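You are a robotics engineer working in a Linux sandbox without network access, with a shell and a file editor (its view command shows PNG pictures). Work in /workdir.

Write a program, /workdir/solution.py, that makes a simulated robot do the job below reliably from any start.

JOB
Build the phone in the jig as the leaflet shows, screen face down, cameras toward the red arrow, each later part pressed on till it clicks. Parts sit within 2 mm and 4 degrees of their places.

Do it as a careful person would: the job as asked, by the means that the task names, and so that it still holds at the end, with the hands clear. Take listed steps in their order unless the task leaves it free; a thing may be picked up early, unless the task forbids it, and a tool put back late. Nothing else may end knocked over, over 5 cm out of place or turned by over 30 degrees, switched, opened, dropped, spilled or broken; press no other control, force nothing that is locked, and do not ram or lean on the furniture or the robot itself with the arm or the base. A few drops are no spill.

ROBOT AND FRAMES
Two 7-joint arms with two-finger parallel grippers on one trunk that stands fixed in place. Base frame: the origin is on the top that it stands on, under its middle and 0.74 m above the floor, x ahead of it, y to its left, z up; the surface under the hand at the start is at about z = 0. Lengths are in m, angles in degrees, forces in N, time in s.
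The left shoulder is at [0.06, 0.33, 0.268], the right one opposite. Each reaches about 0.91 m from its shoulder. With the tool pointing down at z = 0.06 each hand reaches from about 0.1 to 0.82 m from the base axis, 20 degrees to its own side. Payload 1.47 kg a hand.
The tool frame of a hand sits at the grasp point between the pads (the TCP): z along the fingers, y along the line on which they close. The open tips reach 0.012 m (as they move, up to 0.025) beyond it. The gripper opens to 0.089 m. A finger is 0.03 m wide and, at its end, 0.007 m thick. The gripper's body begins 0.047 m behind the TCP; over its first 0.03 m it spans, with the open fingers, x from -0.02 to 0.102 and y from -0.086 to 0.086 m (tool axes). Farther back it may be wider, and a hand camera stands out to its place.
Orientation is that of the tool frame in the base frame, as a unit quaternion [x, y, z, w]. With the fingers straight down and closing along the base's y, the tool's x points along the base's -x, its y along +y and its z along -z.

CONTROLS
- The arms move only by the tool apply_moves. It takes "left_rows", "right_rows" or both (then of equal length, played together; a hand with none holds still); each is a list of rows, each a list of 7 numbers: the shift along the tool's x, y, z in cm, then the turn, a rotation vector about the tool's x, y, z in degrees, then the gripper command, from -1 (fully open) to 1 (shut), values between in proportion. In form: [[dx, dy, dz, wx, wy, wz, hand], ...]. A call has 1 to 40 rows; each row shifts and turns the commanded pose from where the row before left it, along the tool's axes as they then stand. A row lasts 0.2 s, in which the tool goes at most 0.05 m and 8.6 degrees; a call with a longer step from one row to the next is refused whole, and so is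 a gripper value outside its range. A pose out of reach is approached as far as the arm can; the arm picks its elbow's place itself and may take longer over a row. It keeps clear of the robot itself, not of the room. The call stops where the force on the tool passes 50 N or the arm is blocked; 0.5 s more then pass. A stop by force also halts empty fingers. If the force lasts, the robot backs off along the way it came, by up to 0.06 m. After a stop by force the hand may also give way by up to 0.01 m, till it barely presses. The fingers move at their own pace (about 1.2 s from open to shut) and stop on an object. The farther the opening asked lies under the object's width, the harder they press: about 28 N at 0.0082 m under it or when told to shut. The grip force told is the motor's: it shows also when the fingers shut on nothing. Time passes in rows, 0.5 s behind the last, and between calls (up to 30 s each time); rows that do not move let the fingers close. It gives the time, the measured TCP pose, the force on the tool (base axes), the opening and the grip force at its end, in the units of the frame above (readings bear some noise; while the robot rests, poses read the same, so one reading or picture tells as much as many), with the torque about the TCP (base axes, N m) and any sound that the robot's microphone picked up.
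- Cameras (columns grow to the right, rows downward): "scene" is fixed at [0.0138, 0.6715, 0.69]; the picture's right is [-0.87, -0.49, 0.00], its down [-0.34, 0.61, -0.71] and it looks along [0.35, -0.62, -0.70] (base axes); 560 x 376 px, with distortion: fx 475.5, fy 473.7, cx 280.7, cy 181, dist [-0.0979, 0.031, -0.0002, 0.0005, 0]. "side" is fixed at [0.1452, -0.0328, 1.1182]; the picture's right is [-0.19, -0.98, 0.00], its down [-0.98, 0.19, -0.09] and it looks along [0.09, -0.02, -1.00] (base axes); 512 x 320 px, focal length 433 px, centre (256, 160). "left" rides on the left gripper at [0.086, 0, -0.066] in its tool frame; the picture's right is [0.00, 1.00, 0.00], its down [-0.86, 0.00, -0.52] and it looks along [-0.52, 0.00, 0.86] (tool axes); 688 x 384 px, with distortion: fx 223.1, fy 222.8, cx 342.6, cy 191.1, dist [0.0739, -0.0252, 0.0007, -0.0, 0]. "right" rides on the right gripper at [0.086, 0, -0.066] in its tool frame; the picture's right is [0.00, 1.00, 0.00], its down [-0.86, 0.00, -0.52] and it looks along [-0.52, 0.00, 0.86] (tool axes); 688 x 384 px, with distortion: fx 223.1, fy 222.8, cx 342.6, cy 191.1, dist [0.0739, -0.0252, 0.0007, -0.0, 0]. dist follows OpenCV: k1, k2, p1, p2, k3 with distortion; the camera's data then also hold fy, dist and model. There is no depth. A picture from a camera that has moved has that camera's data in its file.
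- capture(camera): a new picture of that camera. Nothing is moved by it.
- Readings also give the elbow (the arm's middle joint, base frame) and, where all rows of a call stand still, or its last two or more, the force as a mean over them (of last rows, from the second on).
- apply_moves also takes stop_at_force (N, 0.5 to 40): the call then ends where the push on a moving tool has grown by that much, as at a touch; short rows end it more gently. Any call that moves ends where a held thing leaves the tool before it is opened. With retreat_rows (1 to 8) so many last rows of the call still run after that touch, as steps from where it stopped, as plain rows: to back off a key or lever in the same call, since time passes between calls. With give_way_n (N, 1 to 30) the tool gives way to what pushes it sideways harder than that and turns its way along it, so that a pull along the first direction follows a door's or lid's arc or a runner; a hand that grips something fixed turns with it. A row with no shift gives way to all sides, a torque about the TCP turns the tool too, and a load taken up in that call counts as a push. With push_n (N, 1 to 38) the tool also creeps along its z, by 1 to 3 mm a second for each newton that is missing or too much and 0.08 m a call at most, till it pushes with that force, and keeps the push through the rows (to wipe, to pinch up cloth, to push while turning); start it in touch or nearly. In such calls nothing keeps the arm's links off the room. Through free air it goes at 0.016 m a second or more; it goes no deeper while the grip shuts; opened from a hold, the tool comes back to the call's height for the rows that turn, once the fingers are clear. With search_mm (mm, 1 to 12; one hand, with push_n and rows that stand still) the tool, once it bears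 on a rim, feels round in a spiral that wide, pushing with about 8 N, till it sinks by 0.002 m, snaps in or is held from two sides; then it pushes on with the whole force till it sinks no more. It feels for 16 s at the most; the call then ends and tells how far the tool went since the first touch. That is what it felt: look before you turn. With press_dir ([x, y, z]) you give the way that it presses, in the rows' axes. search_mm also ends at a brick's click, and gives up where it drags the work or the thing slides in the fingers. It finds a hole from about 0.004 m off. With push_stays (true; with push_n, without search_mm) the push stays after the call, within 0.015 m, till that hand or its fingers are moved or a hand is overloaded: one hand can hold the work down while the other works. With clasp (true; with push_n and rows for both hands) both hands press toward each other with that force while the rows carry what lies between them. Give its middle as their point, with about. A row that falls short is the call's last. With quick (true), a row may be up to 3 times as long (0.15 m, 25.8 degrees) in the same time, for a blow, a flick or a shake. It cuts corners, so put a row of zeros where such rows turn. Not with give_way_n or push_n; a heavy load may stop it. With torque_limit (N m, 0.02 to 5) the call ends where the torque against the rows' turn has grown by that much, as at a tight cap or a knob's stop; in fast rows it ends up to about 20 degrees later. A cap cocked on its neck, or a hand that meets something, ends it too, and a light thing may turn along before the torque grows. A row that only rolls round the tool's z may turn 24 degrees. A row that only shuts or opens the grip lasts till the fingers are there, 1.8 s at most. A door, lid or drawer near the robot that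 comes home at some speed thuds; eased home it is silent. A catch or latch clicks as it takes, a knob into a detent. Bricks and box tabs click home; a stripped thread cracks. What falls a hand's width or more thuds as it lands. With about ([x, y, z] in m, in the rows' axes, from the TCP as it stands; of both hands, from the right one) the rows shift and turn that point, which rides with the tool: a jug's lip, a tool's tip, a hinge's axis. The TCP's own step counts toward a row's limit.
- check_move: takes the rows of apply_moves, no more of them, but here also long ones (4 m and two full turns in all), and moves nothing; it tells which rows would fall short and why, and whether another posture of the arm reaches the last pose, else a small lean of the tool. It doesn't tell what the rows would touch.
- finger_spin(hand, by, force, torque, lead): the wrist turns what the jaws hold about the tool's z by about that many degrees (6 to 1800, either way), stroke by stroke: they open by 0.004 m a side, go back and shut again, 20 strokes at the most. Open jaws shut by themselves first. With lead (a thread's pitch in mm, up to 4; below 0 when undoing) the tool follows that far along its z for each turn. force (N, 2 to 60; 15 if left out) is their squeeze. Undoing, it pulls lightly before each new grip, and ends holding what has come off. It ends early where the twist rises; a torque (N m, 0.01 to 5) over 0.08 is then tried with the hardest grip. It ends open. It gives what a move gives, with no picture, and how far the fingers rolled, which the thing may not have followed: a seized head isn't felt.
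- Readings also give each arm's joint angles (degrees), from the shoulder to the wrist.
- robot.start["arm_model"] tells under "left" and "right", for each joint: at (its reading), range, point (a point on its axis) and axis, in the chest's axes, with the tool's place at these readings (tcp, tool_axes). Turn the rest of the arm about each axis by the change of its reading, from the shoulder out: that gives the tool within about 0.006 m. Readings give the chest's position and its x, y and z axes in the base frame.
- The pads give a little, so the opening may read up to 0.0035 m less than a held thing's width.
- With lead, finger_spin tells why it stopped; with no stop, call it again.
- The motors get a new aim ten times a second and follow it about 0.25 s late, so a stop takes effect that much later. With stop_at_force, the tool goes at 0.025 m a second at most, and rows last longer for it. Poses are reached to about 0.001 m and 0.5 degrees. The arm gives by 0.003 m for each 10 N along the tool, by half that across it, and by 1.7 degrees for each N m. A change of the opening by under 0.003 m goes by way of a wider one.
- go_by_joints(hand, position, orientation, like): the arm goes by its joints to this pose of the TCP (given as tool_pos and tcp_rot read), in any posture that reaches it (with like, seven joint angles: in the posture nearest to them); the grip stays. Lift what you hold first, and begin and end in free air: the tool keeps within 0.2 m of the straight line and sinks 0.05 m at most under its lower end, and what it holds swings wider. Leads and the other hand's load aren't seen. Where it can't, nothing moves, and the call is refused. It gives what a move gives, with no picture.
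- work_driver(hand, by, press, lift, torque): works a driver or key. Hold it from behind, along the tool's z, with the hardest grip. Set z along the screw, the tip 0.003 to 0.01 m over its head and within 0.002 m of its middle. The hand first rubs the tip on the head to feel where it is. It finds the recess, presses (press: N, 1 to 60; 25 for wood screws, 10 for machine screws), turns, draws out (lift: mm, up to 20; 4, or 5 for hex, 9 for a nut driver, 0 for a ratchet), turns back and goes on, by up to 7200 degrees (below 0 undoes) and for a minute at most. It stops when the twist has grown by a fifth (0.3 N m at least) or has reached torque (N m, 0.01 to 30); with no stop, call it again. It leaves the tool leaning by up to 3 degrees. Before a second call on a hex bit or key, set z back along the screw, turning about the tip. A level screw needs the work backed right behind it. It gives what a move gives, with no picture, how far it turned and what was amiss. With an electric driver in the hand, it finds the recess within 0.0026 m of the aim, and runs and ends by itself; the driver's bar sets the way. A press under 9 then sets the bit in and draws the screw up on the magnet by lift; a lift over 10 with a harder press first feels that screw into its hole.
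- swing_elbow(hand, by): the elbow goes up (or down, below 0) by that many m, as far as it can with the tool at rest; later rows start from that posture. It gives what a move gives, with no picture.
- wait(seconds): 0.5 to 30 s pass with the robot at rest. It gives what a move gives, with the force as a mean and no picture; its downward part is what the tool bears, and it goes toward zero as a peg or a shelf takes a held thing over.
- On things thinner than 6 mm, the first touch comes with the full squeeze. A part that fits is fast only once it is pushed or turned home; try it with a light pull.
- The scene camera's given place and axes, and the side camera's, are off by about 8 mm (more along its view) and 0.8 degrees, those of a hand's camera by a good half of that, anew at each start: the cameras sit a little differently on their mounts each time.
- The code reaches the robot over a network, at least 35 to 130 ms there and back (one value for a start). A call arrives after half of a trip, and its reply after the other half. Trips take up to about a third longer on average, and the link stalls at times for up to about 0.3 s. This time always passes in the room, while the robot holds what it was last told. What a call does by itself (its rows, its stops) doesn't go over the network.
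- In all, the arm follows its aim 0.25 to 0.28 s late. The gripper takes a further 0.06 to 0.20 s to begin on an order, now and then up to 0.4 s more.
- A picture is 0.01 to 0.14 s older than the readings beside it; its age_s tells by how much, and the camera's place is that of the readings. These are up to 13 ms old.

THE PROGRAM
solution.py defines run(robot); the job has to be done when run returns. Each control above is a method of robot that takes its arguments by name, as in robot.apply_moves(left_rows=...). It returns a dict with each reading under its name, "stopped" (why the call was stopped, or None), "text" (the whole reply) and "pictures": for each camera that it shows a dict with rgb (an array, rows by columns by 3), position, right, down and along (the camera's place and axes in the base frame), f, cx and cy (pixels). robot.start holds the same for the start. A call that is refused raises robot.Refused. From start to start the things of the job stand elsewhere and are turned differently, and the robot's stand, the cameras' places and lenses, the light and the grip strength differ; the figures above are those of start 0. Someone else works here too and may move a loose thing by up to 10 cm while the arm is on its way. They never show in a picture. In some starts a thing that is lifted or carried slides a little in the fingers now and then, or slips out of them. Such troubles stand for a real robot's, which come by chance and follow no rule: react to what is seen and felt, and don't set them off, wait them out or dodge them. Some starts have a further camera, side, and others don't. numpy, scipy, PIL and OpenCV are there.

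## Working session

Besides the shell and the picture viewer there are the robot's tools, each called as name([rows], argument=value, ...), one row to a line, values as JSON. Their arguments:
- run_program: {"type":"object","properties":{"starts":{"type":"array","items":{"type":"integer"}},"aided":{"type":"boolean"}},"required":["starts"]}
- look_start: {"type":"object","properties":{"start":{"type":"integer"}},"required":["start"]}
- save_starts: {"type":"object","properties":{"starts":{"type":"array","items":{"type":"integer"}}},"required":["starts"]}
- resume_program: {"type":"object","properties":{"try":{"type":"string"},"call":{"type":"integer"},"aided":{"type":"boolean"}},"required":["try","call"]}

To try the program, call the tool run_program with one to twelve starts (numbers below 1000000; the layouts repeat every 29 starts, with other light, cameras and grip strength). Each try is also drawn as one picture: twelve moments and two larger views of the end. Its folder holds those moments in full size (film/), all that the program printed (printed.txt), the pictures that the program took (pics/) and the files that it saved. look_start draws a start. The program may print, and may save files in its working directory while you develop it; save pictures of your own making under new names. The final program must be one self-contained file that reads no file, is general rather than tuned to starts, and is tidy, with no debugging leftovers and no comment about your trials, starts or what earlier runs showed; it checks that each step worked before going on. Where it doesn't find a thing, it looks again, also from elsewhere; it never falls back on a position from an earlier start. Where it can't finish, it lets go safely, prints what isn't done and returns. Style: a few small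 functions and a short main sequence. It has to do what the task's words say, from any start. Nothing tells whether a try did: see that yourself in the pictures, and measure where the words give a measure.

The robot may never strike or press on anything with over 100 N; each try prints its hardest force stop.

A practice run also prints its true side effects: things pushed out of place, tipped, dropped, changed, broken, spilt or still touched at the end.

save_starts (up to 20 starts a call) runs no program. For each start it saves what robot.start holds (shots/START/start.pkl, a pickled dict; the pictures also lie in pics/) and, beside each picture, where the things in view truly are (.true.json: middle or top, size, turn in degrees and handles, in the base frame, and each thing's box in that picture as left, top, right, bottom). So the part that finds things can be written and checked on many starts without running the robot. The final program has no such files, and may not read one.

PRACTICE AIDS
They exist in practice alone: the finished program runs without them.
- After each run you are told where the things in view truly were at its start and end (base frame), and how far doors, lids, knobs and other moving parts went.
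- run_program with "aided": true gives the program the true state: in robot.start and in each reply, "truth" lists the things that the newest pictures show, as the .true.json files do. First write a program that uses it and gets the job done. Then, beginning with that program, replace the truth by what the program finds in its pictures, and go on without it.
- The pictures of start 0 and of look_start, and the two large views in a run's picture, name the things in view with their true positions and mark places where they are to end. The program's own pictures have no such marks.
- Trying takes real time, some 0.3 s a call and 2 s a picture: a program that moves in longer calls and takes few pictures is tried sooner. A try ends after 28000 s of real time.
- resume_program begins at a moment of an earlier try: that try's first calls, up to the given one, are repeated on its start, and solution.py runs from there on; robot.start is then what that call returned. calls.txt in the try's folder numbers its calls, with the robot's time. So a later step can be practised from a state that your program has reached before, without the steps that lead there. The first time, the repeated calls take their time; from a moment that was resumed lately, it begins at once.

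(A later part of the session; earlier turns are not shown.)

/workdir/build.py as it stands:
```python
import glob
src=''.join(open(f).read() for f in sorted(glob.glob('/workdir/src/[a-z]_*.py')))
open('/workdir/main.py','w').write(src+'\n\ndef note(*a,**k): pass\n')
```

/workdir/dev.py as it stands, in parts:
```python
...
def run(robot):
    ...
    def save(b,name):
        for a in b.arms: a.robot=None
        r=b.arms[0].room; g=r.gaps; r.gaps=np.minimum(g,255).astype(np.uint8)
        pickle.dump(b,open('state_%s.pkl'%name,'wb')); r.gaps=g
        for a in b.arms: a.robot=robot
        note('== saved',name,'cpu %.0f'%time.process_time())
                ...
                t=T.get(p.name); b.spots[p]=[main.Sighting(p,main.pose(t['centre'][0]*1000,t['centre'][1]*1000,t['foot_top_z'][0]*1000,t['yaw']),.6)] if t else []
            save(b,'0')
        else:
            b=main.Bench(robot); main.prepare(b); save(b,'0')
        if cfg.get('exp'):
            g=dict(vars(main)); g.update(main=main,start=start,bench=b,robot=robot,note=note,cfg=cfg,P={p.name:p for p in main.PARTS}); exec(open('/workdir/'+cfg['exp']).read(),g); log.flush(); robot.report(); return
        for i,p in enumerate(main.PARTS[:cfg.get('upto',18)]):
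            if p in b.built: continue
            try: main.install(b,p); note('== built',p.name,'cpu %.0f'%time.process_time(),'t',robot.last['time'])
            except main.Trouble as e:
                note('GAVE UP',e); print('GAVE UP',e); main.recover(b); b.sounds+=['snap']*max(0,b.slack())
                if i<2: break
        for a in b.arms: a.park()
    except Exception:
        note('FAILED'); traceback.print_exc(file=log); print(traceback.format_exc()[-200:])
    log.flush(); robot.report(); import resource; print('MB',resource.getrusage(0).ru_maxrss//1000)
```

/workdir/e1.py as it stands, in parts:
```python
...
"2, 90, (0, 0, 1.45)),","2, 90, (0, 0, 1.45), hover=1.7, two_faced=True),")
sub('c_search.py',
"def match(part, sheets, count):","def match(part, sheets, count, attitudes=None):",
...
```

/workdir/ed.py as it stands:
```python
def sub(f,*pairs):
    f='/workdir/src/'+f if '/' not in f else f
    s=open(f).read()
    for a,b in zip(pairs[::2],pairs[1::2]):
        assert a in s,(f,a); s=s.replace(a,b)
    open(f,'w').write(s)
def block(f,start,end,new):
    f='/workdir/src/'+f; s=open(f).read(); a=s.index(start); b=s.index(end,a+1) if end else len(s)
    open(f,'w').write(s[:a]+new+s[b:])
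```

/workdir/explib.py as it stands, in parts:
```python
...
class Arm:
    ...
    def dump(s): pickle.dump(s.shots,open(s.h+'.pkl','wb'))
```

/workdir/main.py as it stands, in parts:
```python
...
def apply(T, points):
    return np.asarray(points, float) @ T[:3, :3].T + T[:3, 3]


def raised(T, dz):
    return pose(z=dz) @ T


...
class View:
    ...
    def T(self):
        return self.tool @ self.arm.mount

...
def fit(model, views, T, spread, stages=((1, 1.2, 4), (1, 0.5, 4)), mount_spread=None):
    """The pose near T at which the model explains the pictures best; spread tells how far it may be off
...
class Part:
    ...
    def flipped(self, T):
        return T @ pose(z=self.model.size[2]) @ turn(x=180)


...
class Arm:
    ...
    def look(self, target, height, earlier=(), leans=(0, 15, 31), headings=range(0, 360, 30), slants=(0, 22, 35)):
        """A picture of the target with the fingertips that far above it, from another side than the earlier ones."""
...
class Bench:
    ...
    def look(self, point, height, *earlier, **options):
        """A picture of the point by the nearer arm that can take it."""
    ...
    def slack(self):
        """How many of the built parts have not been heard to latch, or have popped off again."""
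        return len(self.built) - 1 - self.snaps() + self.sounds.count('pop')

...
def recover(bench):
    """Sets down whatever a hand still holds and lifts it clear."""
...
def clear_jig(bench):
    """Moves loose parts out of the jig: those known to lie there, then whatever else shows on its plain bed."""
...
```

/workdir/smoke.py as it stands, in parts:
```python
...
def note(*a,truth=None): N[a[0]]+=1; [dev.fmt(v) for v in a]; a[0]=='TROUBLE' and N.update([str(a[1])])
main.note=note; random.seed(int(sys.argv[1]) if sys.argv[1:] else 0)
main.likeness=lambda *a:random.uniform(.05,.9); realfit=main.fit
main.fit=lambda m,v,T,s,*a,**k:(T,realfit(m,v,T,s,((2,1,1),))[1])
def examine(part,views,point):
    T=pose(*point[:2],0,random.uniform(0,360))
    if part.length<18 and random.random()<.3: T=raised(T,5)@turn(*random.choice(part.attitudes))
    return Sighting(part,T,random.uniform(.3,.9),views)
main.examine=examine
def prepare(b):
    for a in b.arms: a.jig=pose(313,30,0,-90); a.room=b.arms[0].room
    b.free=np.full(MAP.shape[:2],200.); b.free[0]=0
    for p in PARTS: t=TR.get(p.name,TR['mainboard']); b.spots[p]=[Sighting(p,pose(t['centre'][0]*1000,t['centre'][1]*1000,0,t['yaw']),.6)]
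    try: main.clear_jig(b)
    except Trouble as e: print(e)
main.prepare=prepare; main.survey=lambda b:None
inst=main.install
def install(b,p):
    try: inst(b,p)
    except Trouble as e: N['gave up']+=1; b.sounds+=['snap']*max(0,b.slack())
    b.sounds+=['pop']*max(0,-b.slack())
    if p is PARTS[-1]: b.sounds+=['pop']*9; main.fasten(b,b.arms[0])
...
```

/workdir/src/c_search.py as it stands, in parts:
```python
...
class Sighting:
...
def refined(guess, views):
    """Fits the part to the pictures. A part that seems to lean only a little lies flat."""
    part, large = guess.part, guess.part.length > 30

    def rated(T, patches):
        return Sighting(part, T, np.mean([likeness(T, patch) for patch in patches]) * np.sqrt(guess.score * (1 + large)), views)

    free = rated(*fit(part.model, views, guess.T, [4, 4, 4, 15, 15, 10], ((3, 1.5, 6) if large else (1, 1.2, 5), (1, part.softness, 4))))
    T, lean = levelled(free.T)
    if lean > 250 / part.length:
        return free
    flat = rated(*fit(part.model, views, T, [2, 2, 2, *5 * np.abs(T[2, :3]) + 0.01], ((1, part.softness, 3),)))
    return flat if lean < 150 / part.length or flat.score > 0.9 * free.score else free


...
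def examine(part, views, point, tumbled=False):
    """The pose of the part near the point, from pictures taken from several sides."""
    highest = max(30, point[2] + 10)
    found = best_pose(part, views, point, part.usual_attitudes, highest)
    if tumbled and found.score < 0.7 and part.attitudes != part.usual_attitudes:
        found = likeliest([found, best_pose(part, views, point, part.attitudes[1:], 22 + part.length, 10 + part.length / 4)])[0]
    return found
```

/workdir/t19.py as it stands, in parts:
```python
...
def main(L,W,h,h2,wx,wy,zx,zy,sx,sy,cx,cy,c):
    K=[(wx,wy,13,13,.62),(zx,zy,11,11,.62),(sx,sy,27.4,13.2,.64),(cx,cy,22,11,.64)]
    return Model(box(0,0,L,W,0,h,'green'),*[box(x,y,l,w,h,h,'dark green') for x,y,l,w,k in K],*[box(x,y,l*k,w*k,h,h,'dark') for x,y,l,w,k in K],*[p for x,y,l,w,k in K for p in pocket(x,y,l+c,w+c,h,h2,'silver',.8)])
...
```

View /workdir/v/a.png

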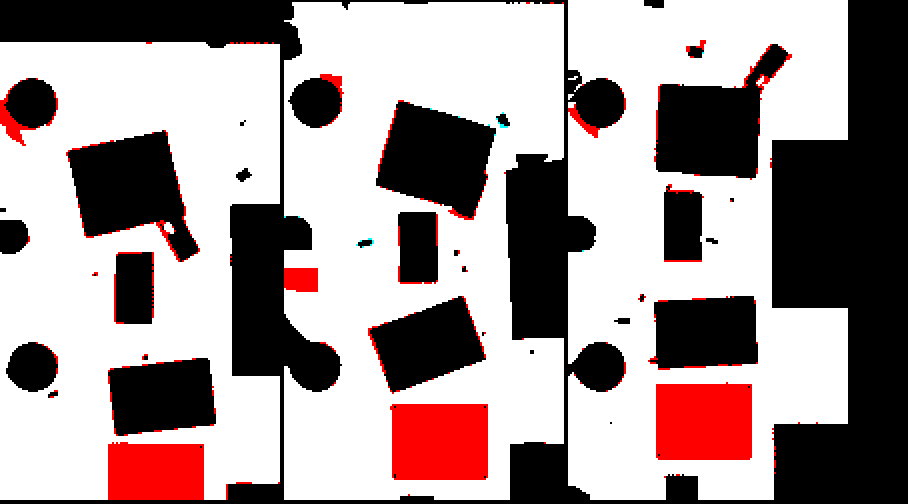

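```bash
cd /workdir; export OMP_NUM_THREADS=1 OPENBLAS_NUM_THREADS=1; python - <<'E'
from ed import *
sub('c_search.py',"""    flat = rated(*fit(part.model, views, T, [2, 2, 2, *5 * np.abs(T[2, :3]) + 0.01], ((1, part.softness, 3),)))
""","""    lowest, up = apply(T, part.model.points)[:, 2].min(), np.abs(T[2, :3])
    on_the_table = abs(lowest) < 1.1
    flat = rated(*fit(part.model, views, raised(T, -lowest * on_the_table),
                      [*2 - 1.9 * up * on_the_table, *5 * up + 0.01], ((1, part.softness, 3),)))
""")
sub('/workdir/dev.py',"""            try: main.install(b,p)""","""            if p.two_faced and start in cfg.get('flip',[]): b.spots[p][0].T=p.flipped(b.spots[p][0].T)
            try: main.install(b,p)""",
"""main.recover(b); b.sounds+=['snap']*max(0,b.slack())
                if i<2: break""","""main.recover(b)
                if i in(0,1,8,16) or 'latch' in str(e) or 'time' in str(e): break""",
"main.note=note;","main.note=note; main.TIME_LIMIT=cfg.get('limit',3000);",
"        pickle.dump(b,open('state_%s.pkl'%name,'wb')); r.gaps=g","        v=b.views; b.views=[]; pickle.dump(b,open('state_%s.pkl'%name,'wb')); r.gaps=g; b.views=v")
sub('/workdir/smoke.py',"def examine(part,views,point):","def examine(part,views,point,tumbled=False):","if part.length<18 and","if part.length<60 and","main.survey=lambda b:None","main.survey=lambda b,p=None:None",
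"    try: main.clear_jig(b)","    b.views=[b.look(np.array([x,y,0.]),90,leans=(31,)) for x,y in((300,300),(300,0),(300,-300))]\n    try: main.clear_jig(b)","random.uniform(.3,.9),views","random.uniform(.2,.9),views")
E
echo '{"upto":18,"flip":[38],"limit":3000}' > cfg.json; python build.py; time python smoke.py 2>&1 | tail -12
```

```text
{'straightened': 306, 'bed': 4, 'in the bed': 4, 'examined': 189, 'near': 26, 'rival': 1, 'plan': 96, 'TROUBLE': 24, 'the hand did not get to the part': 18, 'before grip': 78, 'gripped': 73, 'set down': 57, 'edges': 6, 'gave up': 4, 'the part is no longer there': 5, 'in hand': 15, 'touch': 13, 'push': 13, 'press': 21, 'pressed': 34, 'hover': 2, 'in place': 1, 'the grip missed': 1}
real	5m33.069s
user	5m32.196s
sys	0m0.589s
```

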